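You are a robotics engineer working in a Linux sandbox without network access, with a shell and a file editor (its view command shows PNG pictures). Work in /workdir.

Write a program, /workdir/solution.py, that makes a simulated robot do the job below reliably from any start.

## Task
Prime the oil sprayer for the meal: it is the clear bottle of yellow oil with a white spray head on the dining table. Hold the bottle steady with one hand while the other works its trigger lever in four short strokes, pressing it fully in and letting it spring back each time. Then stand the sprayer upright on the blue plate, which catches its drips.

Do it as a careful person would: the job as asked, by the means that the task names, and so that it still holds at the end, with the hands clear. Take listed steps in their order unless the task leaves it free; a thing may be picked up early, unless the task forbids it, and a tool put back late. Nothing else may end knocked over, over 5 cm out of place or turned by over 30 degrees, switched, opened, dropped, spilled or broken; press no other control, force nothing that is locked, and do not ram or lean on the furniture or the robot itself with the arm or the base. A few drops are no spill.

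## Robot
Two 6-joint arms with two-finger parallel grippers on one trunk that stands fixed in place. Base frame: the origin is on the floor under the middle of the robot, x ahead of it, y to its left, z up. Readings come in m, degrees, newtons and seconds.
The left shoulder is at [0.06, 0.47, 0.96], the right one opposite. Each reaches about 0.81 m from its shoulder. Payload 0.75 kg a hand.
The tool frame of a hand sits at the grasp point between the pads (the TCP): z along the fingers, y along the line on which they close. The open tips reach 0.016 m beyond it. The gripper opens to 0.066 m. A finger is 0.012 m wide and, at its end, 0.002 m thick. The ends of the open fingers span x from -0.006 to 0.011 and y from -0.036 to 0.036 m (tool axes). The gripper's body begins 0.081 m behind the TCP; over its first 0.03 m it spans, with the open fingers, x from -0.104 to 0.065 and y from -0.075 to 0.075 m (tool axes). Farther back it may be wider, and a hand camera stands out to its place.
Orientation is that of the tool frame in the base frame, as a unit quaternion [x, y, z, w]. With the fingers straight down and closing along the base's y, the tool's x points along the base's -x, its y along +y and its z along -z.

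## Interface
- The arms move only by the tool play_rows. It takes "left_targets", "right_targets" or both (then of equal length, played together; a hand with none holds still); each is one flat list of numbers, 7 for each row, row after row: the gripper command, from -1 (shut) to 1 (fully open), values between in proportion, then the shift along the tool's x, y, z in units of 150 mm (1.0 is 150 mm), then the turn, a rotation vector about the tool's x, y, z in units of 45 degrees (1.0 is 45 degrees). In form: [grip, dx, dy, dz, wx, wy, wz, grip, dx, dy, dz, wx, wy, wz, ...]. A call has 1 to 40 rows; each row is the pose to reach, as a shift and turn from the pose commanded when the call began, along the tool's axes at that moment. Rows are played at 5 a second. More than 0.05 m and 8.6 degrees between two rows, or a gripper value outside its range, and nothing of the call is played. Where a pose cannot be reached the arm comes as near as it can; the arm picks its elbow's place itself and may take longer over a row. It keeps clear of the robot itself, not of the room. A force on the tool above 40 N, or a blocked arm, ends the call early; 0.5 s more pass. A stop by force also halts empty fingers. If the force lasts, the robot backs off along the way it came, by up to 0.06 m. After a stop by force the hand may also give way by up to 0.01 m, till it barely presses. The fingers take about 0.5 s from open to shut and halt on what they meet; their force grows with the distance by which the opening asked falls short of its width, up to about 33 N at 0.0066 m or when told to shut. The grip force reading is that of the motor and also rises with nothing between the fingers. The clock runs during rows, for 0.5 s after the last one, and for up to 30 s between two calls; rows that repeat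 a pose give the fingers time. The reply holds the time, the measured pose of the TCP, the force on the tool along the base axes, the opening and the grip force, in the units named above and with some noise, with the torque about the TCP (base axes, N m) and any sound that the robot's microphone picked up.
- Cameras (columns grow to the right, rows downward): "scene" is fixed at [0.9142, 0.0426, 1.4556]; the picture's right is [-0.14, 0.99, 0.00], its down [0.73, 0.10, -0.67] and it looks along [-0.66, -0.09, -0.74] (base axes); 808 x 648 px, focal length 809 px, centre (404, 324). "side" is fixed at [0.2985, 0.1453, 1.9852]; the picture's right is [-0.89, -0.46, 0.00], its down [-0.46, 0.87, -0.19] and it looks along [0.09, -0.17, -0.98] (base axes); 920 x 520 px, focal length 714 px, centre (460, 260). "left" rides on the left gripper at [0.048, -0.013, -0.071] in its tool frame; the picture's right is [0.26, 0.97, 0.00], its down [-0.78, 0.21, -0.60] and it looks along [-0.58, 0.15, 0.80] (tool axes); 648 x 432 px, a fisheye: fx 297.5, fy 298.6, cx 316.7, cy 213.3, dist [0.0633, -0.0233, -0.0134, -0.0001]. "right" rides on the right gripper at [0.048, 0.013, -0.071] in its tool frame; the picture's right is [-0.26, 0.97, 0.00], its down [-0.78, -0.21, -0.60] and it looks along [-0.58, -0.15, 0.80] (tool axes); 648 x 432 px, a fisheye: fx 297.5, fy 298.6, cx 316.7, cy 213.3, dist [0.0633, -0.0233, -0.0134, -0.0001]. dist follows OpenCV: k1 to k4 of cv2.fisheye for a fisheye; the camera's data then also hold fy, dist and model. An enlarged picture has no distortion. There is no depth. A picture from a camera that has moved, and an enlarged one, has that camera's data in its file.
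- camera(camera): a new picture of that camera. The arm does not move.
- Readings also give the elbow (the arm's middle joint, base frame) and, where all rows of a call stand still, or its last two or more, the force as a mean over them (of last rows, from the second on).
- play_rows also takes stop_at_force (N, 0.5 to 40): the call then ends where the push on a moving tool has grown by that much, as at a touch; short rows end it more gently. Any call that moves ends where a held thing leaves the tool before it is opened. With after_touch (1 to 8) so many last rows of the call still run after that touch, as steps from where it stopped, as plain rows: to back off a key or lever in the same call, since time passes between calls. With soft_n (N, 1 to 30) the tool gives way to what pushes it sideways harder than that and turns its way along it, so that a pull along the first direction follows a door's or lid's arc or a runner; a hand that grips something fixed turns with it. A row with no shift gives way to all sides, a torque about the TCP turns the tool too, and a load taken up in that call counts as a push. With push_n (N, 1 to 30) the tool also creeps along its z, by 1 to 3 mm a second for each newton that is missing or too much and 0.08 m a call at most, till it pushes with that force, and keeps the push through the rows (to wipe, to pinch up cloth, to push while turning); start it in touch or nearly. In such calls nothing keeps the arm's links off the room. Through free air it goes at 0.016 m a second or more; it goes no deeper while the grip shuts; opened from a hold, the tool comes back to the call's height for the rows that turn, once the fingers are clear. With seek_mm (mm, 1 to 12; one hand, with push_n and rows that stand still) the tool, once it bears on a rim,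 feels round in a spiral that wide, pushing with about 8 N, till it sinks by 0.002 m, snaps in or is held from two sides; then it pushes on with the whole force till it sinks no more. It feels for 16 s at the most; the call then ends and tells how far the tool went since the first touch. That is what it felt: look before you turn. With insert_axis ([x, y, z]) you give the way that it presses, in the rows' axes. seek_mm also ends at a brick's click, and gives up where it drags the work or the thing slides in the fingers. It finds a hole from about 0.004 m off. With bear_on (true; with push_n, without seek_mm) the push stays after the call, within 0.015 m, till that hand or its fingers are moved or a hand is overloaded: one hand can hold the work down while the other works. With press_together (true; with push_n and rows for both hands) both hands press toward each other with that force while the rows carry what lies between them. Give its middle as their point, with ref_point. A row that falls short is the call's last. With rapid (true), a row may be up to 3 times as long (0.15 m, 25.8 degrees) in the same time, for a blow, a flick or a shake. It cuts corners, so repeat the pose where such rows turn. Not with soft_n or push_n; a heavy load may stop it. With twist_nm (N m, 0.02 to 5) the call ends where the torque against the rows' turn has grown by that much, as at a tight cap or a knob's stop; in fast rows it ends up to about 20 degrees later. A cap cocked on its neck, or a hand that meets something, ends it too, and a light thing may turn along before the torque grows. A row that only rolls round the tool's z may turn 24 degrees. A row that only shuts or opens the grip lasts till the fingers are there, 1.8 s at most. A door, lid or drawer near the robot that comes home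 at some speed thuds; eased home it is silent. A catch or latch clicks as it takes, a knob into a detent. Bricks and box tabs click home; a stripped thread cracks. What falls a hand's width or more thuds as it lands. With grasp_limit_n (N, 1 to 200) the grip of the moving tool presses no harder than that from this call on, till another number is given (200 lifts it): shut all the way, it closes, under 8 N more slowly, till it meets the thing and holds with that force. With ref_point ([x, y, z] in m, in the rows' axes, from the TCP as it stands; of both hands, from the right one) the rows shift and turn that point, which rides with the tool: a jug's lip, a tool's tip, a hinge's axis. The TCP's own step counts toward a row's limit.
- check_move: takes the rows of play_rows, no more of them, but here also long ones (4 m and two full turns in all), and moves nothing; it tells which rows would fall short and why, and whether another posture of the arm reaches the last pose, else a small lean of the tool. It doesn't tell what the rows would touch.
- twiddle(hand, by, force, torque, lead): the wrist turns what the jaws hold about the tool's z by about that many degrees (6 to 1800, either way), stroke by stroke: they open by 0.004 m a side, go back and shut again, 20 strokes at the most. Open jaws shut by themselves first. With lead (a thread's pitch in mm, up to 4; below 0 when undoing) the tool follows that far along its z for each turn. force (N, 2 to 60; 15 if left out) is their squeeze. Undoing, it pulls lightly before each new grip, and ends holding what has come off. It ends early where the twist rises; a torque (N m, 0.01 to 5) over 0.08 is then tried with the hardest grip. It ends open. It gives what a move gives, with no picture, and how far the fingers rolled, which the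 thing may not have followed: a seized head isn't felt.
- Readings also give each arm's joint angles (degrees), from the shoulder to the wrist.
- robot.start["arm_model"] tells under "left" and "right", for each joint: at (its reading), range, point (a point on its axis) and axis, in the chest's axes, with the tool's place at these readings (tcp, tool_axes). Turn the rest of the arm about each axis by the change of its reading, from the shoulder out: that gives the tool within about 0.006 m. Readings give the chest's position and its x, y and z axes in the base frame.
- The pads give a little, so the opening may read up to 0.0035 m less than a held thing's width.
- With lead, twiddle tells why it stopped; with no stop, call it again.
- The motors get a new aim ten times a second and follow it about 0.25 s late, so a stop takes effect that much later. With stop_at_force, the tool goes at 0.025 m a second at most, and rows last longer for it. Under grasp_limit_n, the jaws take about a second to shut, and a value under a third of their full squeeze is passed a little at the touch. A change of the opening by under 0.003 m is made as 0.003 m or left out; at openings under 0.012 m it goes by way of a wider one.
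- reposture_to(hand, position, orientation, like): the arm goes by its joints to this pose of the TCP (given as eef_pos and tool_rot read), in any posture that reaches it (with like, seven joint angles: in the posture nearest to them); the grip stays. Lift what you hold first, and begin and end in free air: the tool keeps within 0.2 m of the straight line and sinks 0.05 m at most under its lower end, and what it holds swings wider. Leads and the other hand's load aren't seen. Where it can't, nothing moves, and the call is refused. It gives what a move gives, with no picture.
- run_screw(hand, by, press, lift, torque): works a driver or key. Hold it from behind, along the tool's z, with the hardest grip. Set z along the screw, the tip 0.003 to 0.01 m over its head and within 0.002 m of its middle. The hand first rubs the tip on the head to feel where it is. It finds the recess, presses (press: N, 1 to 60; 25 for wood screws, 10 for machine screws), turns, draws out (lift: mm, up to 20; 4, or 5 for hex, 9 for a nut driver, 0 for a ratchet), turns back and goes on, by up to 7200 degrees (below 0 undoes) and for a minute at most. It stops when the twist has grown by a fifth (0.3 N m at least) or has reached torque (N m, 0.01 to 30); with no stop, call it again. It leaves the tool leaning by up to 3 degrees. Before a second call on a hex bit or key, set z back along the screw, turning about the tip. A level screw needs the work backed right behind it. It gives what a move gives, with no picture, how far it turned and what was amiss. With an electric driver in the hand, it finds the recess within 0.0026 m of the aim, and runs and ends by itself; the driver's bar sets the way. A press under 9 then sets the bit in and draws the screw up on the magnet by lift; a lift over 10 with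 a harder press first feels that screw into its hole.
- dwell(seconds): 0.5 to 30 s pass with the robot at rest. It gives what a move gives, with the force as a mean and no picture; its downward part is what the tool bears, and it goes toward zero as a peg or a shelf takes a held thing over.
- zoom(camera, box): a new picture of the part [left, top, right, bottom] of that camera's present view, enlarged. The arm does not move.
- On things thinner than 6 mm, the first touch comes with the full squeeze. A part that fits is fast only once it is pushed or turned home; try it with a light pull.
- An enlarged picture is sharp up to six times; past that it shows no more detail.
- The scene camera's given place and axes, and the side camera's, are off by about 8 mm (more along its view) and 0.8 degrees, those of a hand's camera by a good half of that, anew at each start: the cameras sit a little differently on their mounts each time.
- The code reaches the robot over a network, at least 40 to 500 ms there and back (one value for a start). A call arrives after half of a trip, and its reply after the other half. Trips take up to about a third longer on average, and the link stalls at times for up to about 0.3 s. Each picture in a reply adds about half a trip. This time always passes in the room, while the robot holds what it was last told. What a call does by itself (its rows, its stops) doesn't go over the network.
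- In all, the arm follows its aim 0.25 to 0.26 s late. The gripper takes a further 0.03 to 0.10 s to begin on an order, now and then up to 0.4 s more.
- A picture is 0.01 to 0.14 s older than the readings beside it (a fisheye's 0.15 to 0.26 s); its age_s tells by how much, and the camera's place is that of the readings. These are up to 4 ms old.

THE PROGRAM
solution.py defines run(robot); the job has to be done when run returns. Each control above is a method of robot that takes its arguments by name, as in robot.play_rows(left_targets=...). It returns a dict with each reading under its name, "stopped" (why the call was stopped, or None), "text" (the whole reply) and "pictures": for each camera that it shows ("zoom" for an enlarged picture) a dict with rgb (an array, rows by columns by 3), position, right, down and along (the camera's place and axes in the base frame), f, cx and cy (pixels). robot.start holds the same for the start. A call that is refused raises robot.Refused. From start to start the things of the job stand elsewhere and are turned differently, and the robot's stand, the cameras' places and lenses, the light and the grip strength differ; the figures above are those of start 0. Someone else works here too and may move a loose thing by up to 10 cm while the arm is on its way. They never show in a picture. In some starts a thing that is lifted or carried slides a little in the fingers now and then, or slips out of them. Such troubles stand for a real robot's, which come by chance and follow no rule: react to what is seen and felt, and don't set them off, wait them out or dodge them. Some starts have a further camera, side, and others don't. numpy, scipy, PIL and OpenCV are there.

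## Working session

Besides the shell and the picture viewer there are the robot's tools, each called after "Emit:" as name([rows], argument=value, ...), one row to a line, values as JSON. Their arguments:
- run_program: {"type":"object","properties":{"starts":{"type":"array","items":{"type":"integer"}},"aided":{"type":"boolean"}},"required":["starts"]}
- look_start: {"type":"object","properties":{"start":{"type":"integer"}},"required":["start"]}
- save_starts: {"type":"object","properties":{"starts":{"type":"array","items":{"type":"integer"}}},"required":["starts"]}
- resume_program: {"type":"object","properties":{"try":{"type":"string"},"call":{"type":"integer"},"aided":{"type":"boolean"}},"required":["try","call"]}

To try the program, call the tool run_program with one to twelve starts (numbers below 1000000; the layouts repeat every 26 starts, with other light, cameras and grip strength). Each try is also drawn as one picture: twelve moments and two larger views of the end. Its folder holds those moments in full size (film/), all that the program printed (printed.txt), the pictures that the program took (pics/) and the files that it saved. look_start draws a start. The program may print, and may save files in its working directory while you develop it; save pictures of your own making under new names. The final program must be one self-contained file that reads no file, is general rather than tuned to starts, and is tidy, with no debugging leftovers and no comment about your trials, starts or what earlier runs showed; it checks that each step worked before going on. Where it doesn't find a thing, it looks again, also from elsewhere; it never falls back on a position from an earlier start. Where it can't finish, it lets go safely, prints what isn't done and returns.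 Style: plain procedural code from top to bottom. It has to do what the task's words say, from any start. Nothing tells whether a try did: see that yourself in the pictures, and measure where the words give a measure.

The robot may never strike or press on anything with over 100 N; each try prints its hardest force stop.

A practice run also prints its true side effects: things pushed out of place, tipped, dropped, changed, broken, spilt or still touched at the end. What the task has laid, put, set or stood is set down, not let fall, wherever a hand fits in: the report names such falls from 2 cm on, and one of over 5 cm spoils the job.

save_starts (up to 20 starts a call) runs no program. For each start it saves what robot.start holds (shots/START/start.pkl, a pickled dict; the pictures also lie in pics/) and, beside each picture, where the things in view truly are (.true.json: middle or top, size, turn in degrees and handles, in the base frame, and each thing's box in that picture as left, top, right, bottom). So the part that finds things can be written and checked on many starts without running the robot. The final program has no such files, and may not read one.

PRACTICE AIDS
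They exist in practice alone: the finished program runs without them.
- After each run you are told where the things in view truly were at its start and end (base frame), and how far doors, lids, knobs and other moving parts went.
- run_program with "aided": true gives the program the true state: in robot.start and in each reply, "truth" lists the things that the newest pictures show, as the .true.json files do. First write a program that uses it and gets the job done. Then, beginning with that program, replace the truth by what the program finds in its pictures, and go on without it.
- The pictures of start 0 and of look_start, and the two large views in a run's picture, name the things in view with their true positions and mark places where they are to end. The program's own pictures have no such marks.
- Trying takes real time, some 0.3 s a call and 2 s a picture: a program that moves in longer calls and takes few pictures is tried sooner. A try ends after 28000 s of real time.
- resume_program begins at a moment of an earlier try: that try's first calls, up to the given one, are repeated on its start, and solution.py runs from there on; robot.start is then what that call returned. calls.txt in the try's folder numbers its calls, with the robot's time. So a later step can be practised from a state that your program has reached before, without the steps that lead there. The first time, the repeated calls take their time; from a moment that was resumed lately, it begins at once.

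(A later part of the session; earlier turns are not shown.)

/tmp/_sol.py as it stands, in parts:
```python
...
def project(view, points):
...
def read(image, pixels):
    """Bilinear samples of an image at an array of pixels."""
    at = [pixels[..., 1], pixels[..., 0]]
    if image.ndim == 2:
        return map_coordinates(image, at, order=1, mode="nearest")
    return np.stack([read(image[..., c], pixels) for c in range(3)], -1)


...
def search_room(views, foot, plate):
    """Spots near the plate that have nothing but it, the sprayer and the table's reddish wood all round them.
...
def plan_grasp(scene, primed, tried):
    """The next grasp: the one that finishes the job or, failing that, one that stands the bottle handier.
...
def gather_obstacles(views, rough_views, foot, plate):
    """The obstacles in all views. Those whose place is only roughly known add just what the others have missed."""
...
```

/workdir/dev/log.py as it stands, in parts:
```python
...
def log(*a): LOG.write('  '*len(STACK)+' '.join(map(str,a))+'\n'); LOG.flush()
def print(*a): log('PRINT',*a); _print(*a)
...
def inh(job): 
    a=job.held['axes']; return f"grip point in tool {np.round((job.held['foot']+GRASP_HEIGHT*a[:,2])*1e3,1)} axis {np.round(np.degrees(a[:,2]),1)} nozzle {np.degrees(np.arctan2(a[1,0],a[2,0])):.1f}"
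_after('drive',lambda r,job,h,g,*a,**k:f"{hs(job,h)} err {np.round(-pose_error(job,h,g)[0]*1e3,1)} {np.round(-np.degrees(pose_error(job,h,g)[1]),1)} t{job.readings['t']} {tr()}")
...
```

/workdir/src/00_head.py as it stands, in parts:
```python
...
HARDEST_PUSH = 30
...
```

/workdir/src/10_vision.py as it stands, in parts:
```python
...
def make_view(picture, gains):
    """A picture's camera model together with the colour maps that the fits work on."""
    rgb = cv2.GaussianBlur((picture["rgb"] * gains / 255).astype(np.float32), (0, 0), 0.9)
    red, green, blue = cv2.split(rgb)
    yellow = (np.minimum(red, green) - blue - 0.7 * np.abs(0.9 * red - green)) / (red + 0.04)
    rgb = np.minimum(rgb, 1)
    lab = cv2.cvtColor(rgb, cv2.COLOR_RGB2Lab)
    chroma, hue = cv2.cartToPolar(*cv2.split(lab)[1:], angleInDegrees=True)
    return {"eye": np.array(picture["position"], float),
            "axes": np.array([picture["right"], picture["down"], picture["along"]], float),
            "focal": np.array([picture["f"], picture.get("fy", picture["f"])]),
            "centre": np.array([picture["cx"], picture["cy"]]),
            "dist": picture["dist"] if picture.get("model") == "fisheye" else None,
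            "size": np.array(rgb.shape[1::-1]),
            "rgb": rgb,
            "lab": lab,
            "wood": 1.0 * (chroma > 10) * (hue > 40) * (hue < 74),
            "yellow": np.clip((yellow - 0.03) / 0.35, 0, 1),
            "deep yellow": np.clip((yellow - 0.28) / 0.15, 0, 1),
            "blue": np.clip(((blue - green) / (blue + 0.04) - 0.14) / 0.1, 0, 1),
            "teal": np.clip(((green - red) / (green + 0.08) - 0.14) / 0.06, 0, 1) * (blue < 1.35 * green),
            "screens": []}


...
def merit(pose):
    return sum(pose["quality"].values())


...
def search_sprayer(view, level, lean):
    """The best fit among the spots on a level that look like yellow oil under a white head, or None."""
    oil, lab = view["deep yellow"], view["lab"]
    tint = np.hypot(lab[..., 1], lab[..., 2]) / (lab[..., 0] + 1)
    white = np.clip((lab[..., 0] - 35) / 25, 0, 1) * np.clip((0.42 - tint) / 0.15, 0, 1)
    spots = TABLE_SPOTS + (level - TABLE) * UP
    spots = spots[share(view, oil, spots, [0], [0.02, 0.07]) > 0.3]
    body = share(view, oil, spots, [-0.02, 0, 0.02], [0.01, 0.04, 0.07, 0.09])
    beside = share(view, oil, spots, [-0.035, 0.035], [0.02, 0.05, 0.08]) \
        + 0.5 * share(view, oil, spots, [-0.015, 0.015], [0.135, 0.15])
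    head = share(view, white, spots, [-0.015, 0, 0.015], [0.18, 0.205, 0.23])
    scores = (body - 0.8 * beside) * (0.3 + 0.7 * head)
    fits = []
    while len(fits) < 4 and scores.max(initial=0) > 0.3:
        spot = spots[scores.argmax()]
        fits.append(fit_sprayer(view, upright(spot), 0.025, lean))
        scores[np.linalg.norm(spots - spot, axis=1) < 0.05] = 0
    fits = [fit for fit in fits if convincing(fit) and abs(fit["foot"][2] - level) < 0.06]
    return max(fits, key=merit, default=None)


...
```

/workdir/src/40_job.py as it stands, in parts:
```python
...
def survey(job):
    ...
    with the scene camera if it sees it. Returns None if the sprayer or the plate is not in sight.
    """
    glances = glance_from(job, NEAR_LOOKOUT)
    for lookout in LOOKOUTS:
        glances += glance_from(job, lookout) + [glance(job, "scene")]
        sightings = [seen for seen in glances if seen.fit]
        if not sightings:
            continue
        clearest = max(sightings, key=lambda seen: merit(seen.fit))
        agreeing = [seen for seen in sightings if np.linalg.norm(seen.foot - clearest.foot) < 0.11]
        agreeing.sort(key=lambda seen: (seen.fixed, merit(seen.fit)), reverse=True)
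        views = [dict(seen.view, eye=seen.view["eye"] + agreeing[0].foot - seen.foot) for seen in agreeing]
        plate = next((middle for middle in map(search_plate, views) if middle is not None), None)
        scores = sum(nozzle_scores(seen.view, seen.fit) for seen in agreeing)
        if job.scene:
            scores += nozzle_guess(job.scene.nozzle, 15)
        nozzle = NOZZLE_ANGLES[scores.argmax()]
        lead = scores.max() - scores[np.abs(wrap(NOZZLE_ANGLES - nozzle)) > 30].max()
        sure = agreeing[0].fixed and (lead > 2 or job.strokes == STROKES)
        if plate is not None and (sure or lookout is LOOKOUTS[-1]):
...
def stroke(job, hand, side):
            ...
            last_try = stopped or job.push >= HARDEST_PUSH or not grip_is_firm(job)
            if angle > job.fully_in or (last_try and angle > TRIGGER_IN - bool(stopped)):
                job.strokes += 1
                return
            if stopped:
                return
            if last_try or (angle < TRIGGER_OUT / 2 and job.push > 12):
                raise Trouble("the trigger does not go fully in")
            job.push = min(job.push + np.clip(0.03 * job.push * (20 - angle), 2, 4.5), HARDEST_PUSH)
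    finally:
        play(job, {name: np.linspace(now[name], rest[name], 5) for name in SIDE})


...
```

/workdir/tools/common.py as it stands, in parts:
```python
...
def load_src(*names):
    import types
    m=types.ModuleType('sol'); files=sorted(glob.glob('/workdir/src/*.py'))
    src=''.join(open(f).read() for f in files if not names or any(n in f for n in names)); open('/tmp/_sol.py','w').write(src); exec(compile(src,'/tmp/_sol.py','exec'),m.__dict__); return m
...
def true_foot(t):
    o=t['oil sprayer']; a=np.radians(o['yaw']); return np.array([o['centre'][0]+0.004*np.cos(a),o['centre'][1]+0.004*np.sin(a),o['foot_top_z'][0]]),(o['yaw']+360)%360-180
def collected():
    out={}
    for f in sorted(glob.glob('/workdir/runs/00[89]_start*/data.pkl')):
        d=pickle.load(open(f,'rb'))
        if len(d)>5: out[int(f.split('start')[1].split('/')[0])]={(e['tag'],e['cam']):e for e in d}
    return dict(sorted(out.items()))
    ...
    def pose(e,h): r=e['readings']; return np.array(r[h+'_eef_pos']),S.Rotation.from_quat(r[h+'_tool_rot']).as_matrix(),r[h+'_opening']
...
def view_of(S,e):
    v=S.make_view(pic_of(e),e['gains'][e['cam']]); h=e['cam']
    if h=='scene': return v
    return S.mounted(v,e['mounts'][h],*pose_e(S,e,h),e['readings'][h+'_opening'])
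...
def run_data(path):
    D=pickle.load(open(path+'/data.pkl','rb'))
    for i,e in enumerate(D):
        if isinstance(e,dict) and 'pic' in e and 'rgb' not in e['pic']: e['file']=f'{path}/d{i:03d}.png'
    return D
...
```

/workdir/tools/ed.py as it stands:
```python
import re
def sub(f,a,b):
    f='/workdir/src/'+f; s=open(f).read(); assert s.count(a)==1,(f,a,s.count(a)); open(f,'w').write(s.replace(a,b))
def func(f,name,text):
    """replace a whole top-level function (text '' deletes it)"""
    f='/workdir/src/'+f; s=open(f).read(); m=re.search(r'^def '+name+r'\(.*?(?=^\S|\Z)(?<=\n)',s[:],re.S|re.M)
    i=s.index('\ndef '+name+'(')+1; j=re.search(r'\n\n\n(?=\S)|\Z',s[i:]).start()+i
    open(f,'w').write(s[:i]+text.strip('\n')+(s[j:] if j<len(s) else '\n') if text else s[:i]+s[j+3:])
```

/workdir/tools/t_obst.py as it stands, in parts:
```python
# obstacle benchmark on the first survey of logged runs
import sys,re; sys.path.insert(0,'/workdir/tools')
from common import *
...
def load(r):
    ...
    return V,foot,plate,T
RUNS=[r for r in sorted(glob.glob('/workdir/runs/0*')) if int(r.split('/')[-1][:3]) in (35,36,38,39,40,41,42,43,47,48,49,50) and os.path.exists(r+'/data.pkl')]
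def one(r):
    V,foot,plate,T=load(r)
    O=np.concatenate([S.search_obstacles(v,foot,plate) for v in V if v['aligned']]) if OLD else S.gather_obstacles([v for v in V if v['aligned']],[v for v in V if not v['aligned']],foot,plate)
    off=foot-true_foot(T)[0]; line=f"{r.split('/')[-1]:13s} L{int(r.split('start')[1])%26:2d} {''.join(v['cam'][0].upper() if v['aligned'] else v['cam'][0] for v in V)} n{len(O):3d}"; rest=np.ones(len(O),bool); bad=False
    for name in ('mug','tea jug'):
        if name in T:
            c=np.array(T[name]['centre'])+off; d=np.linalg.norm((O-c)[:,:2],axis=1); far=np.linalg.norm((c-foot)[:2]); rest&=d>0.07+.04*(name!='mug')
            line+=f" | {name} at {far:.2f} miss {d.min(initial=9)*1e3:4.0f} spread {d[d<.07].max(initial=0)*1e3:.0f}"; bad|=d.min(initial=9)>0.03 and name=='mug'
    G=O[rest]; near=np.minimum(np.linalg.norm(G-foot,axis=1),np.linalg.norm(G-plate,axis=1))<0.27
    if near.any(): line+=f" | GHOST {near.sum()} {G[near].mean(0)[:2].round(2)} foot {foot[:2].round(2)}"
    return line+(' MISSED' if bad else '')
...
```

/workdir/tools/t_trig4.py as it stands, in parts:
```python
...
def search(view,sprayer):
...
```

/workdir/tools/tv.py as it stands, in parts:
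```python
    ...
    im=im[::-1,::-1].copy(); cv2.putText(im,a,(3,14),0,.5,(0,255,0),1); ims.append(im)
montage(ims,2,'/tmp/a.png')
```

```bash
cd /workdir; export OMP_NUM_THREADS=1; awk '/^>survey/{n++} n==5' runs/052_start183/log.txt | cut -c1-170 | head -24; echo; awk '/^>grasp/{n++} n==1' runs/052_start183/log.txt | cut -c1-200 | head -24; echo; grep trigger_angle runs/052_start179/log.txt | sed 's/grip point in tool//; s/true ([^)]*)//' | cut -c1-170; sed -n '/^def convincing/,/^def share/p; /^def merit/,/^def /p' src/10_vision.py
```

```text
>survey #221
  travel r [ 0.201 -0.201  1.186] F[ 2  1 -6] o0.066 err [-0.4 -2.   6.5] q[69.9, -13.0, 0.0, 80.9, -11.9, 102.3, 51.5] t399.3
  travel l [0.2   0.203 1.185] F[  5 -11  11] o0.0658 err [-2.   3.7  5.2] q[70.0, -12.9, 0.0, 80.9, -11.9, 103.1, 51.6] t401.7
  search_sprayer [95] foot [ 0.2969 -0.3656  0.7541] lean [-15.2  13.5] nz 2.0 q [0.64, 0.56, 1.57]
  search_sprayer [96] foot [ 0.5839 -0.0312  0.7149] lean [-0.6 -1.2] nz -0.0 q [0.66, 0.49, 1.41]
  travel r [ 0.298 -0.284  1.187] F[ 7  7 10] o0.066 err [-3.3 -3.   5.8] q[39.9, -18.7, 0.0, 86.6, -2.9, 93.6, 10.2] t405.4
  travel l [0.297 0.284 1.187] F[ 8 -8 11] o0.0658 err [-4.1  2.4  5.7] q[40.4, -18.9, 0.0, 86.8, -3.4, 93.3, 10.6] t406.9
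  search_sprayer [97] None
  search_sprayer [98] foot [ 0.5812 -0.0271  0.7163] lean [-9.  -2.5] nz -0.1 q [0.48, 0.56, 1.2]
  search_sprayer [99] foot [0.5766 0.0136 0.7452] lean [-0.1 -0.1] nz 0.0 q [0.54, 0.52, 1.56]
  search_plate [0.473 0.051 0.75 ] 0.99 true [0.544, 0.019, 0.761]
  travel r [ 0.351 -0.298  1.184] F[-11  -5 -13] o0.066 err [ 0.4 -0.5  3. ] q[29.0, -3.3, 0.0, 69.9, 2.8, 107.5, -29.8] t411.7
  travel l [0.35  0.298 1.183] F[-12   6 -13] o0.0658 err [-0.3  0.4  2.1] q[29.0, -3.2, 0.0, 69.9, 2.8, 107.7, -29.8] t413.1
  search_sprayer [100] foot [0.5513 0.1342 0.7151] lean [-1.7 -6.8] nz -0.2 q [0.57, 0.35, 1.39]
  search_sprayer [101] None
  search_sprayer [102] foot [0.5766 0.0135 0.7452] lean [-0.1 -0.1] nz 0.0 q [0.54, 0.52, 1.56]
  search_plate [0.473 0.051 0.75 ] 0.99 true [0.544, 0.019, 0.761]
  travel r [ 0.449 -0.348  1.185] F[-17  -4 -15] o0.066 err [ 0.1 -0.4  2.3] q[13.1, 13.0, 0.0, 48.6, 9.7, 113.0, -62.7] t417.6
  travel l [0.449 0.347 1.184] F[-18   3 -16] o0.0658 err [-0.  -0.6  1.4] q[13.3, 12.9, 0.0, 48.9, 9.6, 112.8, -62.3] t419.0
  search_sprayer [103] foot [0.5471 0.1522 0.7104] lean [-3.  -2.7] nz -0.1 q [0.68, 0.52, 1.55]
  search_sprayer [104] foot [ 0.5403 -0.0031  0.7438] lean [-0.1  0.1] nz -0.0 q [0.6, 0.49, 1.39]
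  search_sprayer [105] foot [0.5766 0.0135 0.7452] lean [-0.1 -0.1] nz 0.0 q [0.55, 0.52, 1.56]
  search_plate [0.473 0.051 0.75 ] 0.99 true [0.544, 0.019, 0.761]
<survey foot [ 0.298 -0.367  0.75 ] nz -124 plate [0.473 0.051 0.75 ] obst 28 [true (0.544,0.012,0.755) nz 144 tilt 0 trig -0.0]

>grasp #9 right -30
  travel r [ 0.278 -0.09   1.031] F[ -1 -15  -2] o0.066 err [-0.6 -1.7 -2.9] q[81.8, 14.4, 0.0, 92.5, 125.9, -83.3, -42.2] t22.3
  travel r [ 0.27  -0.139  0.882] F[-1  2  4] o0.066 err [-0.3  1.3  0.4] q[81.6, 30.3, 0.0, 102.9, 126.4, -83.3, -42.4] t23.5
  fit [5] foot [ 0.3904 -0.2106  0.748 ] lean [0.5 0.2] nz 0.1 q [0.89, 0.78, 1.8]
  fit [5] foot [ 0.4017 -0.208   0.7593] lean [2.1 0.6] nz 0.0 q [0.91, 0.78, 1.81]
  fit [5] foot [ 0.3785 -0.2134  0.7358] lean [-1.3 -0.1] nz 0.1 q [0.82, 0.77, 1.78]
  search_sprayer [5] foot [ 0.4017 -0.208   0.7593] lean [2.1 0.6] nz 0.0 q [0.91, 0.78, 1.81]
  has_moved False
  fit [6] foot [ 0.3171 -0.2562  0.7418] lean [3.2 2.8] nz -8.0 q [0.67, 0.63, 1.53]
  REACH right hand out of reach, approached as far as the arm can: row 7 (row 7: the arm would meet the robot's body; short by 0.011 m and 2.0 degrees)
  drive r [ 0.259 -0.187  0.864] F[1 2 4] o0.066 err [ 5.2 24.   8.6] [3.4 3.5 0.1] t28.2 [true (0.339,-0.220,0.750) nz -5 tilt 0 trig -0.0]
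  REACH right hand out of reach, approached as far as the arm can: row 2 (row 2: the arm would meet the robot's body; short by 0.004 m and 1.0 degrees)
  drive r [ 0.259 -0.187  0.864] F[2 1 4] o0.066 err [ 5.2 23.8  8.5] [3.2 3.6 0.1] t29.3 [true (0.339,-0.220,0.750) nz -5 tilt 0 trig -0.0]
  REACH right hand out of reach, approached as far as the arm can: row 1 (row 1: the arm would meet the robot's body; short by 0.014 m and 3.0 degrees)
  drive r [ 0.259 -0.187  0.864] F[1 1 4] o0.066 err [ 5.1 23.6  8.5] [3.2 3.6 0.1] t30.2 [true (0.339,-0.220,0.750) nz -5 tilt 0 trig -0.0]
  REACH right hand out of reach, approached as far as the arm can: row 2 (row 2: the arm would meet the robot's body; short by 0.006 m and 1.0 degrees)
  drive r [ 0.259 -0.187  0.864] F[1 1 4] o0.066 err [ 5.1 23.3  8.3] [3.2 3.6 0.1] t31.3 [true (0.339,-0.220,0.750) nz -5 tilt 0 trig -0.0]
  REACH right hand out of reach, approached as far as the arm can: row 2 (row 2: the arm would meet the robot's body; short by 0.005 m and 1.0 degrees)
  drive r [ 0.259 -0.188  0.864] F[0 0 3] o0.066 err [ 5.1 23.2  8.2] [3.1 3.6 0.1] t32.5 [true (0.339,-0.220,0.750) nz -5 tilt 0 trig -0.0]
  REACH right hand out of reach, approached as far as the arm can: row 2 (row 2: the arm would meet the robot's body; short by 0.005 m and 1.0 degrees)
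  drive r [ 0.259 -0.188  0.864] F[1 0 4] o0.066 err [ 5.  23.   8.2] [3.1 3.6 0.1] t33.6 [true (0.339,-0.220,0.750) nz -5 tilt 0 trig -0.0]
PRINT Starting again: the right hand does not get to its goal
>withdraw #19 right
  drive r [ 0.184 -0.139  0.866] F[ 0  7 -2] o0.066 err [2.7 3.1 2.5] [ 0.8 -0.6 -0.2] t36.9 [true (0.339,-0.220,0.750) nz -5 tilt 0 trig -0.0]

  trigger_angle 1.5352842424642297  [ 0.6 -0.1 -1.5] axis [-55.2   0.1 -15.4] nozzle 87.2 [ nz -19 tilt 1 trig -0.0] [44] push 8.0 F [4.0, 3.0] o0.0569 
    trigger_angle 18.41422937379008  [ 0.7 -0.3 -2.2] axis [-54.5  -0.6 -17.6] nozzle 87.3 [ nz -19 tilt 2 trig 18.4] [45] push 8.0 F [8.0, 6.0] o0.0572 
    trigger_angle 18.83853791078211  [ 0.6 -0.3 -2.3] axis [-54.4  -0.9 -17.9] nozzle 87.3 [ nz -18 tilt 2 trig 19.0] [46] push 10.0 F [6.0, 9.0] o0.0569 
  trigger_angle 1.113780858023619  [ 0.7 -0.3 -2.7] axis [-54.   -1.2 -19. ] nozzle 87.5 [ nz -18 tilt 3 trig -0.0] [47] push 8.0 F [13.0, 5.0] o0.0569 
    trigger_angle 19.150938021524322  [ 0.6 -0.4 -2.8] axis [-53.9  -1.5 -19.4] nozzle 87.8 [ nz -18 tilt 4 trig 19.4] [48] push 8.0 F [18.0, 7.0] o0.0569 
  trigger_angle 1.4915284621441727  [ 0.8 -0.4 -3.1] axis [-53.3  -1.7 -21.1] nozzle 88.5 [ nz -17 tilt 5 trig -0.0] [49] push 8.0 F [8.0, 3.0] o0.0569 
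    trigger_angle 18.825103696053922  [ 1.1 -0.5 -3.5] axis [-52.7  -1.8 -22.5] nozzle 88.9 [ nz -17 tilt 7 trig 19.0] [50] push 8.0 F [9.0, 8.0] o0.0569 
  trigger_angle 2.188964845904684  [ 2.5 -0.6 -3.7] axis [-51.5  -2.2 -24.9] nozzle 89.1 [ nz -17 tilt 9 trig -0.0] [51] push 8.0 F [6.0, 5.0] o0.0569 
    trigger_angle 20.040035683945437  [ 2.4 -0.6 -3.7] axis [-51.5  -2.2 -24.9] nozzle 89.2 [ nz -17 tilt 9 trig 19.9] [52] push 8.0 F [9.0, 7.0] o0.0569 
  trigger_angle 2.1513277910934203  [ 2.7 -0.6 -4. ] axis [-50.6  -2.4 -26.8] nozzle 89.3 [ nz -17 tilt 11 trig -0.0] [53] push 8.0 F [5.0, 7.0] o0.0569 
def merit(pose):
    return sum(pose["quality"].values())


def fit_sprayer(view, pose, reach, lean, lower="oil"):
def convincing(pose):
    """Whether a fit is good enough to stand for the sprayer without any earlier sighting."""
    return merit(pose) > SURE_MERIT and pose["quality"].get("oil", 0) > 0.35


def share(view, image, spots, sideways, heights, nearer=0.0):
```

```bash
cd /workdir; export OMP_NUM_THREADS=1; cat > tools/t_false.py <<'E'
import sys,re; sys.path.insert(0,'/workdir/tools')
from common import *
np.set_printoptions(suppress=True,linewidth=200,precision=2); G={}; B=[]
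for r in sorted(glob.glob('/workdir/runs/0*')):
    n=int(r.split('/')[-1][:3])
    if n<int(sys.argv[1]) or n in(44,45,46,47,51) or not os.path.exists(r+'/data.pkl'): continue
    D=pickle.load(open(r+'/data.pkl','rb'))
    for m in re.finditer(r'search_sprayer \[(\d+)\] foot \[([^\]]*)\] lean \[([^\]]*)\] nz \S+ q \[([^\]]*)\]',open(r+'/log.txt').read()):
        e=D[int(m[1])]
        if 'oil sprayer' not in e['truth']: continue
        f=np.array(m[2].split(),float); lean=np.linalg.norm(np.array(m[3].split(),float)); q=np.array(m[4].split(','),float); t=true_foot(e['truth'])[0]
        key=(e['tag'].split('/')[-1],e['cam']=='scene'); d=np.linalg.norm((f-t)[:2])
        if d<0.16: G.setdefault(key,[]).append((lean,q.sum(),d))
        else: print('FALSE',r[-12:],m[1],key,f,round(lean),q,round(d,2))
for k,v in G.items(): v=np.array(v); print(k,len(v),'lean',np.percentile(v[:,0],[50,90,98,100]),'merit',np.percentile(v[:,1],[0,10,50]),'d',np.percentile(v[:,2],[50,90,100]))
E
python tools/t_false.py 38; cat > /tmp/jug.py <<'E'
import sys; sys.path.insert(0,'/workdir/tools')
from common import *
S=load_src(); ims=[]
for r,i in [('052_start198',0),('052_start198',2),('052_start183',0),('052_start177',0),('052_start185',0),('052_start187',0),('052_start127',2),('052_start176',4),('052_start175',0),('052_start199',0)]:
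    D=run_data('/workdir/runs/'+r); e=D[i]; v=view_of(S,e); T={}
    for x in D[::-1]: T.update(x['truth'])
    if 'tea jug' not in T: T['tea jug']=dict(centre=[.829,T['mug']['centre'][1]+.262,.807]) if 'mug' in T else dict(centre=[.829,-.055,.807])
    else: print(T['tea jug']) if r=='052_start198' and i==0 else 0
    c=np.clip(S.project(v,np.array(T['tea jug']['centre'])).astype(int),60,v['size']-60); sl=np.s_[c[1]-60:c[1]+60,c[0]-60:c[0]+60]
    a=(v['rgb'][sl][:,:,::-1]**.7*255).astype(np.uint8); t=np.repeat((v['teal'][sl]*255).astype(np.uint8)[...,None],3,2)
    l=v['lab'][sl]; u=np.repeat((np.clip((-l[...,1]-l[...,2]*.5)/8,0,1)*255).astype(np.uint8)[...,None],3,2)
    ims.append(cv2.resize(np.vstack([a,t,u]),None,fx=1.5,fy=1.5))
cv2.imwrite('/tmp/a.png',np.hstack(ims))
E
python /tmp/jug.py
```

```text
FALSE /039_start66 44 ('survey', False) [ 0.6  -0.37  0.77] 16 [0.55 0.6  1.41] 0.41
FALSE /039_start66 105 ('survey', False) [ 0.61 -0.36  0.75] 13 [0.41 0.57 1.27] 0.39
FALSE /039_start72 23 ('survey', False) [ 0.33 -0.37  0.76] 14 [0.38 0.61 1.15] 0.24
FALSE /039_start72 65 ('survey', False) [ 0.32 -0.37  0.76] 14 [0.36 0.64 1.11] 0.42
FALSE /041_start20 66 ('survey', False) [ 0.33 -0.38  0.76] 13 [0.38 0.77 1.08] 0.42
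FALSE /041_start43 66 ('survey', False) [ 0.61 -0.31  0.78] 23 [0.41 0.54 1.17] 0.56
FALSE /041_start58 102 ('survey', False) [ 0.62 -0.3   0.78] 15 [0.45 0.47 1.24] 1.33
FALSE /041_start58 111 ('survey', False) [ 0.62 -0.3   0.76] 17 [0.51 0.56 1.24] 1.33
FALSE /041_start70 120 ('survey', False) [ 0.62 -0.32  0.77] 18 [0.55 0.6  1.34] 0.37
FALSE /041_start70 140 ('survey', False) [ 0.62 -0.31  0.76] 14 [0.42 0.58 1.16] 0.38
FALSE /041_start70 151 ('survey', False) [ 0.62 -0.32  0.78] 14 [0.45 0.53 1.15] 0.37
FALSE /041_start70 172 ('survey', False) [ 0.64 -0.3   0.73] 15 [0.41 0.52 1.23] 0.39
FALSE /041_start70 181 ('survey', False) [ 0.63 -0.3   0.73] 16 [0.37 0.54 1.26] 0.39
FALSE /041_start70 190 ('survey', False) [ 0.63 -0.31  0.74] 15 [0.43 0.55 1.26] 0.39
FALSE /042_start43 102 ('check_place', False) [ 0.61 -0.31  0.78] 23 [0.43 0.57 1.18] 0.38
FALSE 043_start118 45 ('survey', False) [ 0.61 -0.37  0.76] 15 [0.53 0.65 1.38] 0.42
FALSE 043_start120 47 ('check_place', False) [ 0.31 -0.23  0.82] 13 [0.41 0.57 1.15] 0.27
FALSE 050_start124 17 ('check_place', False) [ 0.32 -0.35  0.78] 24 [0.41 0.65 1.1 ] 0.27
FALSE 050_start133 66 ('survey', False) [ 0.6  -0.3   0.78] 14 [0.49 0.48 1.29] 0.39
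FALSE 052_start177 78 ('survey', False) [ 0.64 -0.37  0.76] 16 [0.4  0.53 1.25] 0.39
FALSE 052_start183 84 ('check_place', False) [ 0.3  -0.32  0.79] 18 [0.46 0.81 1.1 ] 0.41
FALSE 052_start183 86 ('check_place', False) [ 0.34 -0.34  0.77] 19 [0.49 0.96 0.81] 0.41
FALSE 052_start183 95 ('survey', False) [ 0.3  -0.37  0.75] 20 [0.64 0.56 1.57] 0.45
FALSE 052_start198 66 ('survey', False) [ 0.32 -0.24  0.79] 20 [0.53 0.49 1.15] 0.27
('survey', True) 509 lean [ 1.63  3.23  5.21 10.32] merit [2.11 2.52 3.16] d [0.02 0.03 0.11]
('survey', False) 731 lean [ 3.68 12.75 15.65 25.82] merit [2.11 2.47 3.04] d [0.03 0.06 0.16]
('grasp', True) 282 lean [1.41 2.61 3.35 5.01] merit [2.32 2.84 3.29] d [0.02 0.03 0.11]
('check_place', True) 97 lean [2.61 5.18 7.69 8.05] merit [2.2  2.36 2.95] d [0.02 0.03 0.06]
('check_place', False) 139 lean [ 6.82 16.54 19.18 20.15] merit [2.12 2.61 3.05] d [0.03 0.06 0.1 ]
{'name': 'tea jug', 'centre': [0.653, -0.378, 0.807], 'size': [0.192, 0.138, 0.115], 'yaw': -115.0, 'tilt': 0, 'foot_top_z': [0.75, 0.865], 'handles': [[0.617, -0.457, 0.816]]}
```

View /tmp/a.png

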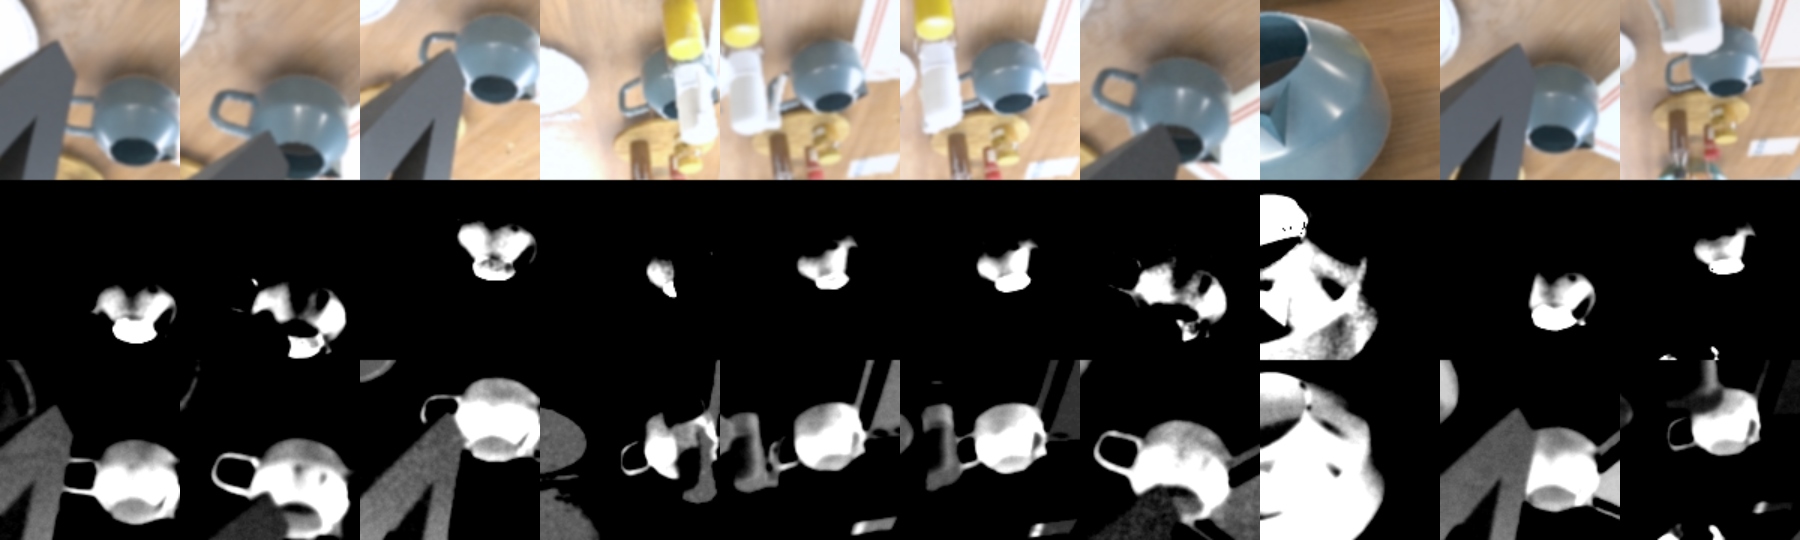

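```bash
cd /workdir; export OMP_NUM_THREADS=1; cat > /tmp/jug2.py <<'E'
import sys; sys.path.insert(0,'/workdir/tools')
from common import *
S=load_src(); np.set_printoptions(suppress=True,linewidth=200,precision=1); R={}
for r in sorted(glob.glob('/workdir/runs/05[012]_*')+glob.glob('/workdir/runs/04[23]_*')):
    D=run_data(r); T={}
    for x in D[::-1]: T.update(x['truth'])
    for e in D[:5]:
        if e['tag'] not in('survey',''): continue
        v=view_of(S,e); lab=v['lab']; k=e['cam']=='scene'
        core=cv2.morphologyEx((v['teal']>.5).astype(np.uint8),cv2.MORPH_OPEN,np.ones((5,5)))
        if 'tea jug' in T:
            c=np.array(T['tea jug']['centre']); uv=S.project(v,c); rad=v['focal'][0]*.06/np.linalg.norm(c-v['eye'])
            yy,xx=np.mgrid[:lab.shape[0],:lab.shape[1]]; m=(np.hypot(xx-uv[0],yy-uv[1])<rad)&(cv2.dilate(core,np.ones((21,21)))>0)&(lab[...,1]<-1.5)
            if m.sum()>200: R.setdefault(('jug',k),[]).append(np.percentile(lab[m],[25,50,75],axis=0).T.ravel())
        m=(lab[...,0]<55)&(lab[...,0]>10)&(np.hypot(lab[...,1],lab[...,2])<12)&(lab[...,2]<3)&(cv2.dilate(core,np.ones((41,41)))==0)
        R.setdefault(('grey',k),[]).append(np.percentile(lab[m],[5,50,95],axis=0).T.ravel())
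        m=(lab[...,0]>70)&(np.hypot(lab[...,1],lab[...,2])<12)
        R.setdefault(('white',k),[]).append(np.percentile(lab[m],[5,50,95],axis=0).T.ravel())
        m=v['blue']>.9
        if m.sum()>500: R.setdefault(('blue',k),[]).append(np.percentile(lab[m],[5,50,95],axis=0).T.ravel())
for k,v in sorted(R.items()): print(k,len(v)); print(np.percentile(v,[3,50,97],axis=0))
E
python /tmp/jug2.py
```

```text
Traceback (most recent call last):
  File "/tmp/jug2.py", line 18, in <module>
    R.setdefault(('white',k),[]).append(np.percentile(lab[m],[5,50,95],axis=0).T.ravel())
                                        ~~~~~~~~~~~~~^^^^^^^^^^^^^^^^^^^^^^^^^
IndexError: index -1 is out of bounds for axis 0 with size 0
```

```bash
cd /workdir; export OMP_NUM_THREADS=1; sed -i "s/^        R.setdefault(('white'/        if m.sum()>200: R.setdefault(('white'/; s/^        R.setdefault(('grey'/        if m.sum()>200: R.setdefault(('grey'/" /tmp/jug2.py; python /tmp/jug2.py 2>&1 | tail -34; sed -n '/^def colour_gains/,/^def /p' src/10_vision.py
```

```text
('blue', False) 168
[[ 34.9  52.6  64.3  -3.3   3.6   8.  -53.9 -44.8 -30.5]
 [ 42.7  63.2  74.8   2.8   7.1   9.7 -47.4 -39.4 -25.9]
 [ 53.   72.4  82.    5.1   9.2  12.2 -40.5 -34.3 -21.4]]
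('blue', True) 60
[[ 21.5  39.6  44.    2.5   4.3   5.6 -51.  -44.9 -32.3]
 [ 36.5  48.9  58.1   4.7   8.    9.5 -44.5 -38.9 -25.7]
 [ 45.5  59.8  71.6   5.9   9.4  11.7 -32.5 -29.4 -16.8]]
('grey', False) 169
[[ 10.7  22.5  45.7  -3.8  -0.6   0.3 -11.2  -3.6   1.2]
 [ 11.7  27.1  50.5  -1.4  -0.1   0.7  -8.9  -2.    2. ]
 [ 13.6  34.1  53.   -0.7   0.3   1.1  -5.2  -0.9   2.4]]
('grey', True) 61
[[11.7 20.2 31.8 -2.1 -0.1  0.4 -6.6 -2.4 -0.1]
 [15.  26.  41.1 -0.8  0.1  0.9 -3.8 -1.4  1.6]
 [20.8 33.2 52.4 -0.4  0.5  1.4 -2.8  0.   2.7]]
('jug', False) 110
[[ 20.5  35.8  37.5  -6.5  -5.4  -4.3 -18.2 -13.9  -9.9]
 [ 34.1  42.8  46.   -5.   -4.2  -3.1 -12.3  -9.6  -6.9]
 [ 47.2  58.2  71.   -3.8  -3.3  -2.4  -8.4  -6.4  -3.9]]
('jug', True) 37
[[ 12.8  16.8  18.   -7.8  -6.8  -4.7 -17.4 -13.6 -11.1]
 [ 27.5  43.2  50.8  -6.1  -5.3  -3.8 -13.1 -11.   -7.1]
 [ 45.4  58.2  76.6  -3.2  -2.9  -2.5  -5.   -4.1  -2.9]]
('white', False) 169
[[ 70.5  77.5  88.4  -7.1  -1.6   0.5 -10.7  -5.2   1.1]
 [ 71.3  82.8  98.9  -2.   -0.5   3.9  -6.9  -1.7   5.3]
 [ 73.7  93.   99.9  -0.4   1.    6.6  -1.9   1.9   8.2]]
('white', True) 60
[[70.4 75.7 86.8 -4.2 -2.  -0.4 -7.5 -1.4  2.4]
 [74.4 91.6 99.5 -1.7 -0.3  1.9 -1.6  2.8  7.6]
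 [85.9 99.5 99.9 -0.   2.   6.8  2.9  9.6 10.8]]
def colour_gains(rgb):
    """Gains that take out a camera's colour cast, judged by the greys among wood and floor."""
    pixels = rgb[::4, ::4].reshape(-1, 3).astype(float)
    pixels = pixels[(pixels.min(1) > 20) & (pixels.max(1) < 245)]
    warmth = pixels[:, 0] / pixels[:, 2]
    low, high = np.percentile(warmth, [12, 24])
    greys = pixels[(warmth >= low) & (warmth <= high)]
    return np.clip(np.median(greys[:, 1:2] / greys, axis=0) * [0.97, 1, 1.05], 0.7, 1.4)


def make_view(picture, gains):
```

```bash
cd /workdir; export OMP_NUM_THREADS=1 OPENBLAS_NUM_THREADS=1; cat > /tmp/e.py <<'E'
import sys; sys.path.insert(0,'/workdir/tools')
from ed import *
V='10_vision.py'; F='40_job.py'
sub(V,'''    chroma, hue = cv2.cartToPolar(*cv2.split(lab)[1:], angleInDegrees=True)
''','''    lightness, redness, warmth = cv2.split(lab)
    chroma, hue = cv2.cartToPolar(redness, warmth, angleInDegrees=True)
''')
sub(V,'''np.clip(((green - red) / (green + 0.08) - 0.14) / 0.06, 0, 1) * (blue < 1.35 * green),''','''np.clip(-redness - 1.9, 0, 1) * (warmth < -3) * (warmth > -22) * (lightness < 72),''')
sub(V,'''def share(view''','''def credit(pose):
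    """How much a fit found by a search counts. One that leans far may be of a yellow mug before something white."""
    return max(merit(pose) - 3 * np.linalg.norm(pose["axes"][:2, 2]) - 1.2, 0.1)


def share(view''')
sub(V,'''    return max(fits, key=merit, default=None)''','''    return max(fits, key=credit, default=None)''')
sub(F,'''        clearest = max(sightings, key=lambda seen: merit(seen.fit))
        agreeing = [seen for seen in sightings if np.linalg.norm(seen.foot - clearest.foot) < 0.11]
        agreeing.sort(key=lambda seen: (seen.fixed, merit(seen.fit)), reverse=True)
''','''        groups = [[other for other in sightings if np.linalg.norm(other.foot - seen.foot) < 0.11] for seen in sightings]
        agreeing = max(groups, key=lambda group: sum(credit(seen.fit) for seen in group))
        agreeing.sort(key=lambda seen: (seen.fixed, credit(seen.fit)), reverse=True)
''')
sub(F,'''            job.push = min(job.push + np.clip(0.03 * job.push * (20 - angle), 2, 4.5), HARDEST_PUSH)''','''            step = np.clip(0.03 * job.push * (20 - angle), 2 if job.push > 14 else 4, 4.5)
            job.push = min(job.push + step, HARDEST_PUSH)''')
E
python /tmp/e.py; sed -i "s/48,49,50)/48,49,50,52)/; s/and name=='mug'/and far<0.3/; s/0.07+.04\*(name!='mug')/0.08+.05*(name!='mug')/" tools/t_obst.py; python tools/t_obst.py | tail -42; grep ^052 /tmp/obst.txt
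```

```text
043_start105  L 1 SrL n176 | mug at 0.20 miss    4 spread 44 | tea jug at 0.35 miss    3 spread 70 | GHOST 2 [ 0.28 -0.28] foot [ 0.34 -0.21]
035_start2    L 2 SRl n 70 | mug at 0.17 miss    5 spread 38 | tea jug at 0.26 miss   43 spread 70 MISSED
039_start54   L 2 SRl n 60 | mug at 0.17 miss    6 spread 44 | tea jug at 0.26 miss   52 spread 69 MISSED
043_start106  L 2 SRl n 64 | mug at 0.17 miss    4 spread 43 | tea jug at 0.26 miss   53 spread 70 MISSED
040_start55   L 3 SRl n 66 | mug at 0.13 miss    4 spread 38 | tea jug at 0.23 miss   41 spread 70 MISSED
042_start55   L 3 SRl n 63 | mug at 0.13 miss    3 spread 42 | tea jug at 0.23 miss   31 spread 69 MISSED
050_start133  L 3 SRl n 62 | mug at 0.13 miss    7 spread 48 | tea jug at 0.23 miss   33 spread 70 MISSED
038_start30   L 4 SRl n 72 | mug at 0.26 miss    3 spread 35 | tea jug at 0.29 miss   35 spread 70 MISSED
040_start56   L 4 SRl n 84 | mug at 0.26 miss    5 spread 40 | tea jug at 0.29 miss   55 spread 68 MISSED
042_start56   L 4 SRl n 73 | mug at 0.26 miss    5 spread 37 | tea jug at 0.29 miss   59 spread 69 MISSED
038_start31   L 5 SRl n 65 | mug at 0.15 miss    5 spread 40 | tea jug at 0.24 miss   30 spread 70 | GHOST 1 [ 0.85 -0.15] foot [ 0.63 -0.13] MISSED
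039_start31   L 5 SRl n 69 | mug at 0.15 miss    4 spread 42 | tea jug at 0.24 miss   35 spread 70 | GHOST 2 [ 0.86 -0.14] foot [ 0.63 -0.13] MISSED
040_start57   L 5 SRl n197 | mug at 0.15 miss    1 spread 48 | tea jug at 0.24 miss   14 spread 70 | GHOST 1 [0.79 0.07] foot [ 0.64 -0.17]
041_start57   L 5 SRl n196 | mug at 0.15 miss    1 spread 48 | tea jug at 0.24 miss   14 spread 70 | GHOST 1 [0.79 0.07] foot [ 0.64 -0.17]
050_start135  L 5 SRl n 63 | mug at 0.15 miss   10 spread 42 | tea jug at 0.24 miss   45 spread 68 MISSED
052_start187  L 5 RlRlS n137 | mug at 0.15 miss    8 spread 43 | tea jug at 0.24 miss    1 spread 70 | GHOST 8 [0.51 0.4 ] foot [ 0.61 -0.15]
040_start58   L 6 SRl n146 | mug at 0.28 miss    2 spread 28 | tea jug at 0.27 miss   12 spread 68 | GHOST 13 [0.53 0.4 ] foot [ 0.56 -0.02]
041_start58   L 6 SRl n148 | mug at 0.28 miss    2 spread 28 | tea jug at 0.27 miss    0 spread 68 | GHOST 15 [0.53 0.4 ] foot [ 0.56 -0.02]
042_start58   L 6 SRl n150 | mug at 0.28 miss    2 spread 25 | tea jug at 0.27 miss    6 spread 69 | GHOST 9 [0.54 0.4 ] foot [ 0.56 -0.02]
043_start112  L 8 SRl n 52 | mug at 0.19 miss    2 spread 42 | tea jug at 0.24 miss   79 spread 0 MISSED
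047_start112  L 8 SRl n 53 | mug at 0.19 miss    2 spread 42 | tea jug at 0.24 miss   79 spread 0 MISSED
049_start112  L 8 SRl n 50 | mug at 0.19 miss    2 spread 42 | tea jug at 0.24 miss   79 spread 0 MISSED
048_start35   L 9 SrL n109 | mug at 0.27 miss   48 spread 70 | tea jug at 0.37 miss    2 spread 69 MISSED
043_start114  L10 SRlSRL n277 | mug at 0.19 miss    5 spread 41 | tea jug at 0.30 miss    4 spread 70 | GHOST 4 [ 0.59 -0.28] foot [ 0.54 -0.19]
042_start64   L12 SRl n 94 | mug at 0.20 miss    4 spread 53 | tea jug at 0.25 miss   38 spread 67 MISSED
035_start13   L13 SRL n216 | mug at 0.18 miss    3 spread 70 | tea jug at 0.34 miss    5 spread 69 | GHOST 2 [ 0.58 -0.12] foot [ 0.54 -0.02]
036_start13   L13 SRL n225 | mug at 0.18 miss    3 spread 70 | tea jug at 0.34 miss    2 spread 69 | GHOST 2 [ 0.58 -0.12] foot [ 0.54 -0.02]
047_start13   L13 SRL n213 | mug at 0.18 miss    2 spread 70 | tea jug at 0.34 miss    4 spread 70 | GHOST 1 [ 0.58 -0.12] foot [ 0.54 -0.02]
048_start13   L13 SRL n206 | mug at 0.18 miss    2 spread 70 | tea jug at 0.34 miss    4 spread 70 | GHOST 1 [ 0.58 -0.12] foot [ 0.54 -0.02]
049_start13   L13 SRL n219 | mug at 0.18 miss    3 spread 70 | tea jug at 0.34 miss    5 spread 69 | GHOST 1 [ 0.58 -0.12] foot [ 0.54 -0.02]
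039_start66   L14 SRl n 22 | mug at 0.18 miss    9 spread 34 | tea jug at 0.24 miss   67 spread 68 MISSED
043_start118  L14 SRl n 26 | mug at 0.18 miss    8 spread 43 | tea jug at 0.24 miss   62 spread 62 MISSED
039_start72   L20 SRL n156 | mug at 0.28 miss    6 spread 40 | tea jug at 0.37 miss   19 spread 69 | GHOST 2 [ 0.25 -0.17] foot [ 0.34 -0.15]
036_start21   L21 SRl n 99 | mug at 0.29 miss    3 spread 34 | tea jug at 0.15 miss   34 spread 68 | GHOST 28 [ 0.86 -0.3 ] foot [ 0.67 -0.13] MISSED
041_start21   L21 SRl n 92 | mug at 0.29 miss    3 spread 34 | tea jug at 0.15 miss   51 spread 68 | GHOST 28 [ 0.86 -0.3 ] foot [ 0.67 -0.13] MISSED
050_start125  L21 SRl n125 | mug at 0.29 miss    3 spread 36 | tea jug at 0.15 miss   38 spread 70 MISSED
052_start177  L21 RlRlS n118 | mug at 0.29 miss    5 spread 40 | tea jug at 0.15 miss   59 spread 70 MISSED
050_start127  L23 SrL n 88 | mug at 0.22 miss  359 spread 0 | tea jug at 0.38 miss   26 spread 69 MISSED
137 24 18
052_start127  L23 RLRLS n234 | mug at 0.22 miss    9 spread 37 | tea jug at 0.38 miss    8 spread 69
052_start175  L19 RlRLS n177 | mug at 0.25 miss    3 spread 39 | tea jug at 0.38 miss   29 spread 70
052_start176  L20 RLRLS n270 | mug at 0.28 miss    5 spread 52 | tea jug at 0.37 miss    7 spread 70
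052_start177  L21 RlRlS n118 | mug at 0.29 miss    5 spread 40 | tea jug at 0.15 miss   59 spread 70 MISSED
052_start179  L23 RLRLS n241 | mug at 0.22 miss    5 spread 38 | tea jug at 0.38 miss    6 spread 69
052_start183  L 1 RLrLS n108 | mug at 0.20 miss    1 spread 42 | tea jug at 0.35 miss    5 spread 70
052_start185  L 3 RlRlS n132 | mug at 0.13 miss   13 spread 47 | tea jug at 0.23 miss   13 spread 69
052_start187  L 5 RlRlS n137 | mug at 0.15 miss    8 spread 43 | tea jug at 0.24 miss    1 spread 70 | GHOST 8 [0.51 0.4 ] foot [ 0.61 -0.15]
052_start191  L 9 RlrLSRLS n429 | mug at 0.27 miss    1 spread 49 | tea jug at 0.37 miss    2 spread 69
052_start195  L13 RLRLS n258 | mug at 0.18 miss    2 spread 39 | tea jug at 0.34 miss   11 spread 70
052_start198  L16 RLRLS n169 | mug at 0.27 miss   26 spread 57 | tea jug at 0.38 miss   29 spread 68
052_start199  L17 RlRlS n 92 | mug at 0.25 miss    5 spread 37 | tea jug at 0.36 miss    5 spread 53
```

```bash
cd /workdir; export OMP_NUM_THREADS=1 OPENBLAS_NUM_THREADS=1; cat > /tmp/pl2.py <<'E'
import sys; sys.path.insert(0,'/workdir/tools')
import t_obst as O
from t_obst import *
def one(r):
    V,foot,plate,T=load(r); txt=open(r+'/log.txt').read(); nz=float(re.search(r'<survey foot \[[^\]]*\] nz (\S+)',txt)[1]); old=re.search(r"plan_grasp.*hand='(.).*grasp=\((\S+)\).*final=(\w+), cost=\(([\d.]+)",txt)
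    A=[v for v in V if v['aligned']]
    sc=S.SimpleNamespace(foot=foot,nozzle=nz,plate=plate,home=foot,obstacles=S.gather_obstacles(A,[v for v in V if not v['aligned']],foot,plate),room=S.search_room(A,foot,plate))
    try: p=S.plan_grasp(sc,False,[]); new=f"{p.hand[0]}{p.grasp} {'F' if p.final else ' '} {p.cost:.1f}"; c=p.cost
    except S.Trouble as e: new=str(e); c=99
    return f"{r[-12:]} L{int(r.split('start')[1])%26:2d} old {old[1]}{old[2]} {old[3][0]} {float(old[4]):.1f} new {new}"+(' <<<' if c>float(old[4])+0.5 else '')
with Pool(2) as p: L=p.map(one,[r for r in RUNS if int(r.split('/')[-1][:3]) in (50,52)]+['/workdir/runs/042_start58','/workdir/runs/041_start57','/workdir/runs/041_start21'])
print('\n'.join(L))
E
python /tmp/pl2.py
```

```text
050_start124 L20 old r115 F 4.8 new r115   5.0
050_start125 L21 old r20 F 11.3 new r20   11.2
050_start126 L22 old r0 F 4.3 new r0   4.3
050_start127 L23 old r95 F 3.8 new r95   3.8
050_start128 L24 old r-5 T 2.4 new r-5 F 2.4
050_start129 L25 old r40 F 4.9 new r55 F 4.8
050_start130 L 0 old r60 T 6.5 new r60 F 6.6
050_start131 L 1 old r130 F 8.7 new r130   8.7
050_start132 L 2 old r-20 T 4.3 new r-20 F 4.3
050_start133 L 3 old r0 T 2.1 new r0 F 2.1
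050_start134 L 4 old r30 T 3.5 new r30 F 3.5
050_start135 L 5 old r-10 F 7.0 new r-15   6.9
052_start127 L23 old r130 F 6.3 new r130   6.3
052_start175 L19 old r-40 F 6.1 new r-40   6.1
052_start176 L20 old r115 F 5.5 new r115   5.5
052_start177 L21 old r15 F 8.2 new r15   8.1
052_start179 L23 old r130 F 5.9 new r130   5.9
052_start183 L 1 old r-30 F 6.3 new r-30   6.5
052_start185 L 3 old r10 T 2.7 new r10 F 2.7
052_start187 L 5 old r-10 F 4.6 new r-10   5.0
052_start191 L 9 old r85 F 4.8 new r85   4.8
052_start195 L13 old l-35 T 3.8 new l-35 F 3.7
052_start198 L16 old r120 F 6.6 new r120   6.4
052_start199 L17 old r90 F 15.4 new r85   15.4
/042_start58 L 6 old r35 F 5.7 new r15   7.3 <<<
/041_start57 L 5 old r-10 F 10.9 new r-10   10.9
/041_start21 L21 old r35 F 10.6 new r15   11.2 <<<
```

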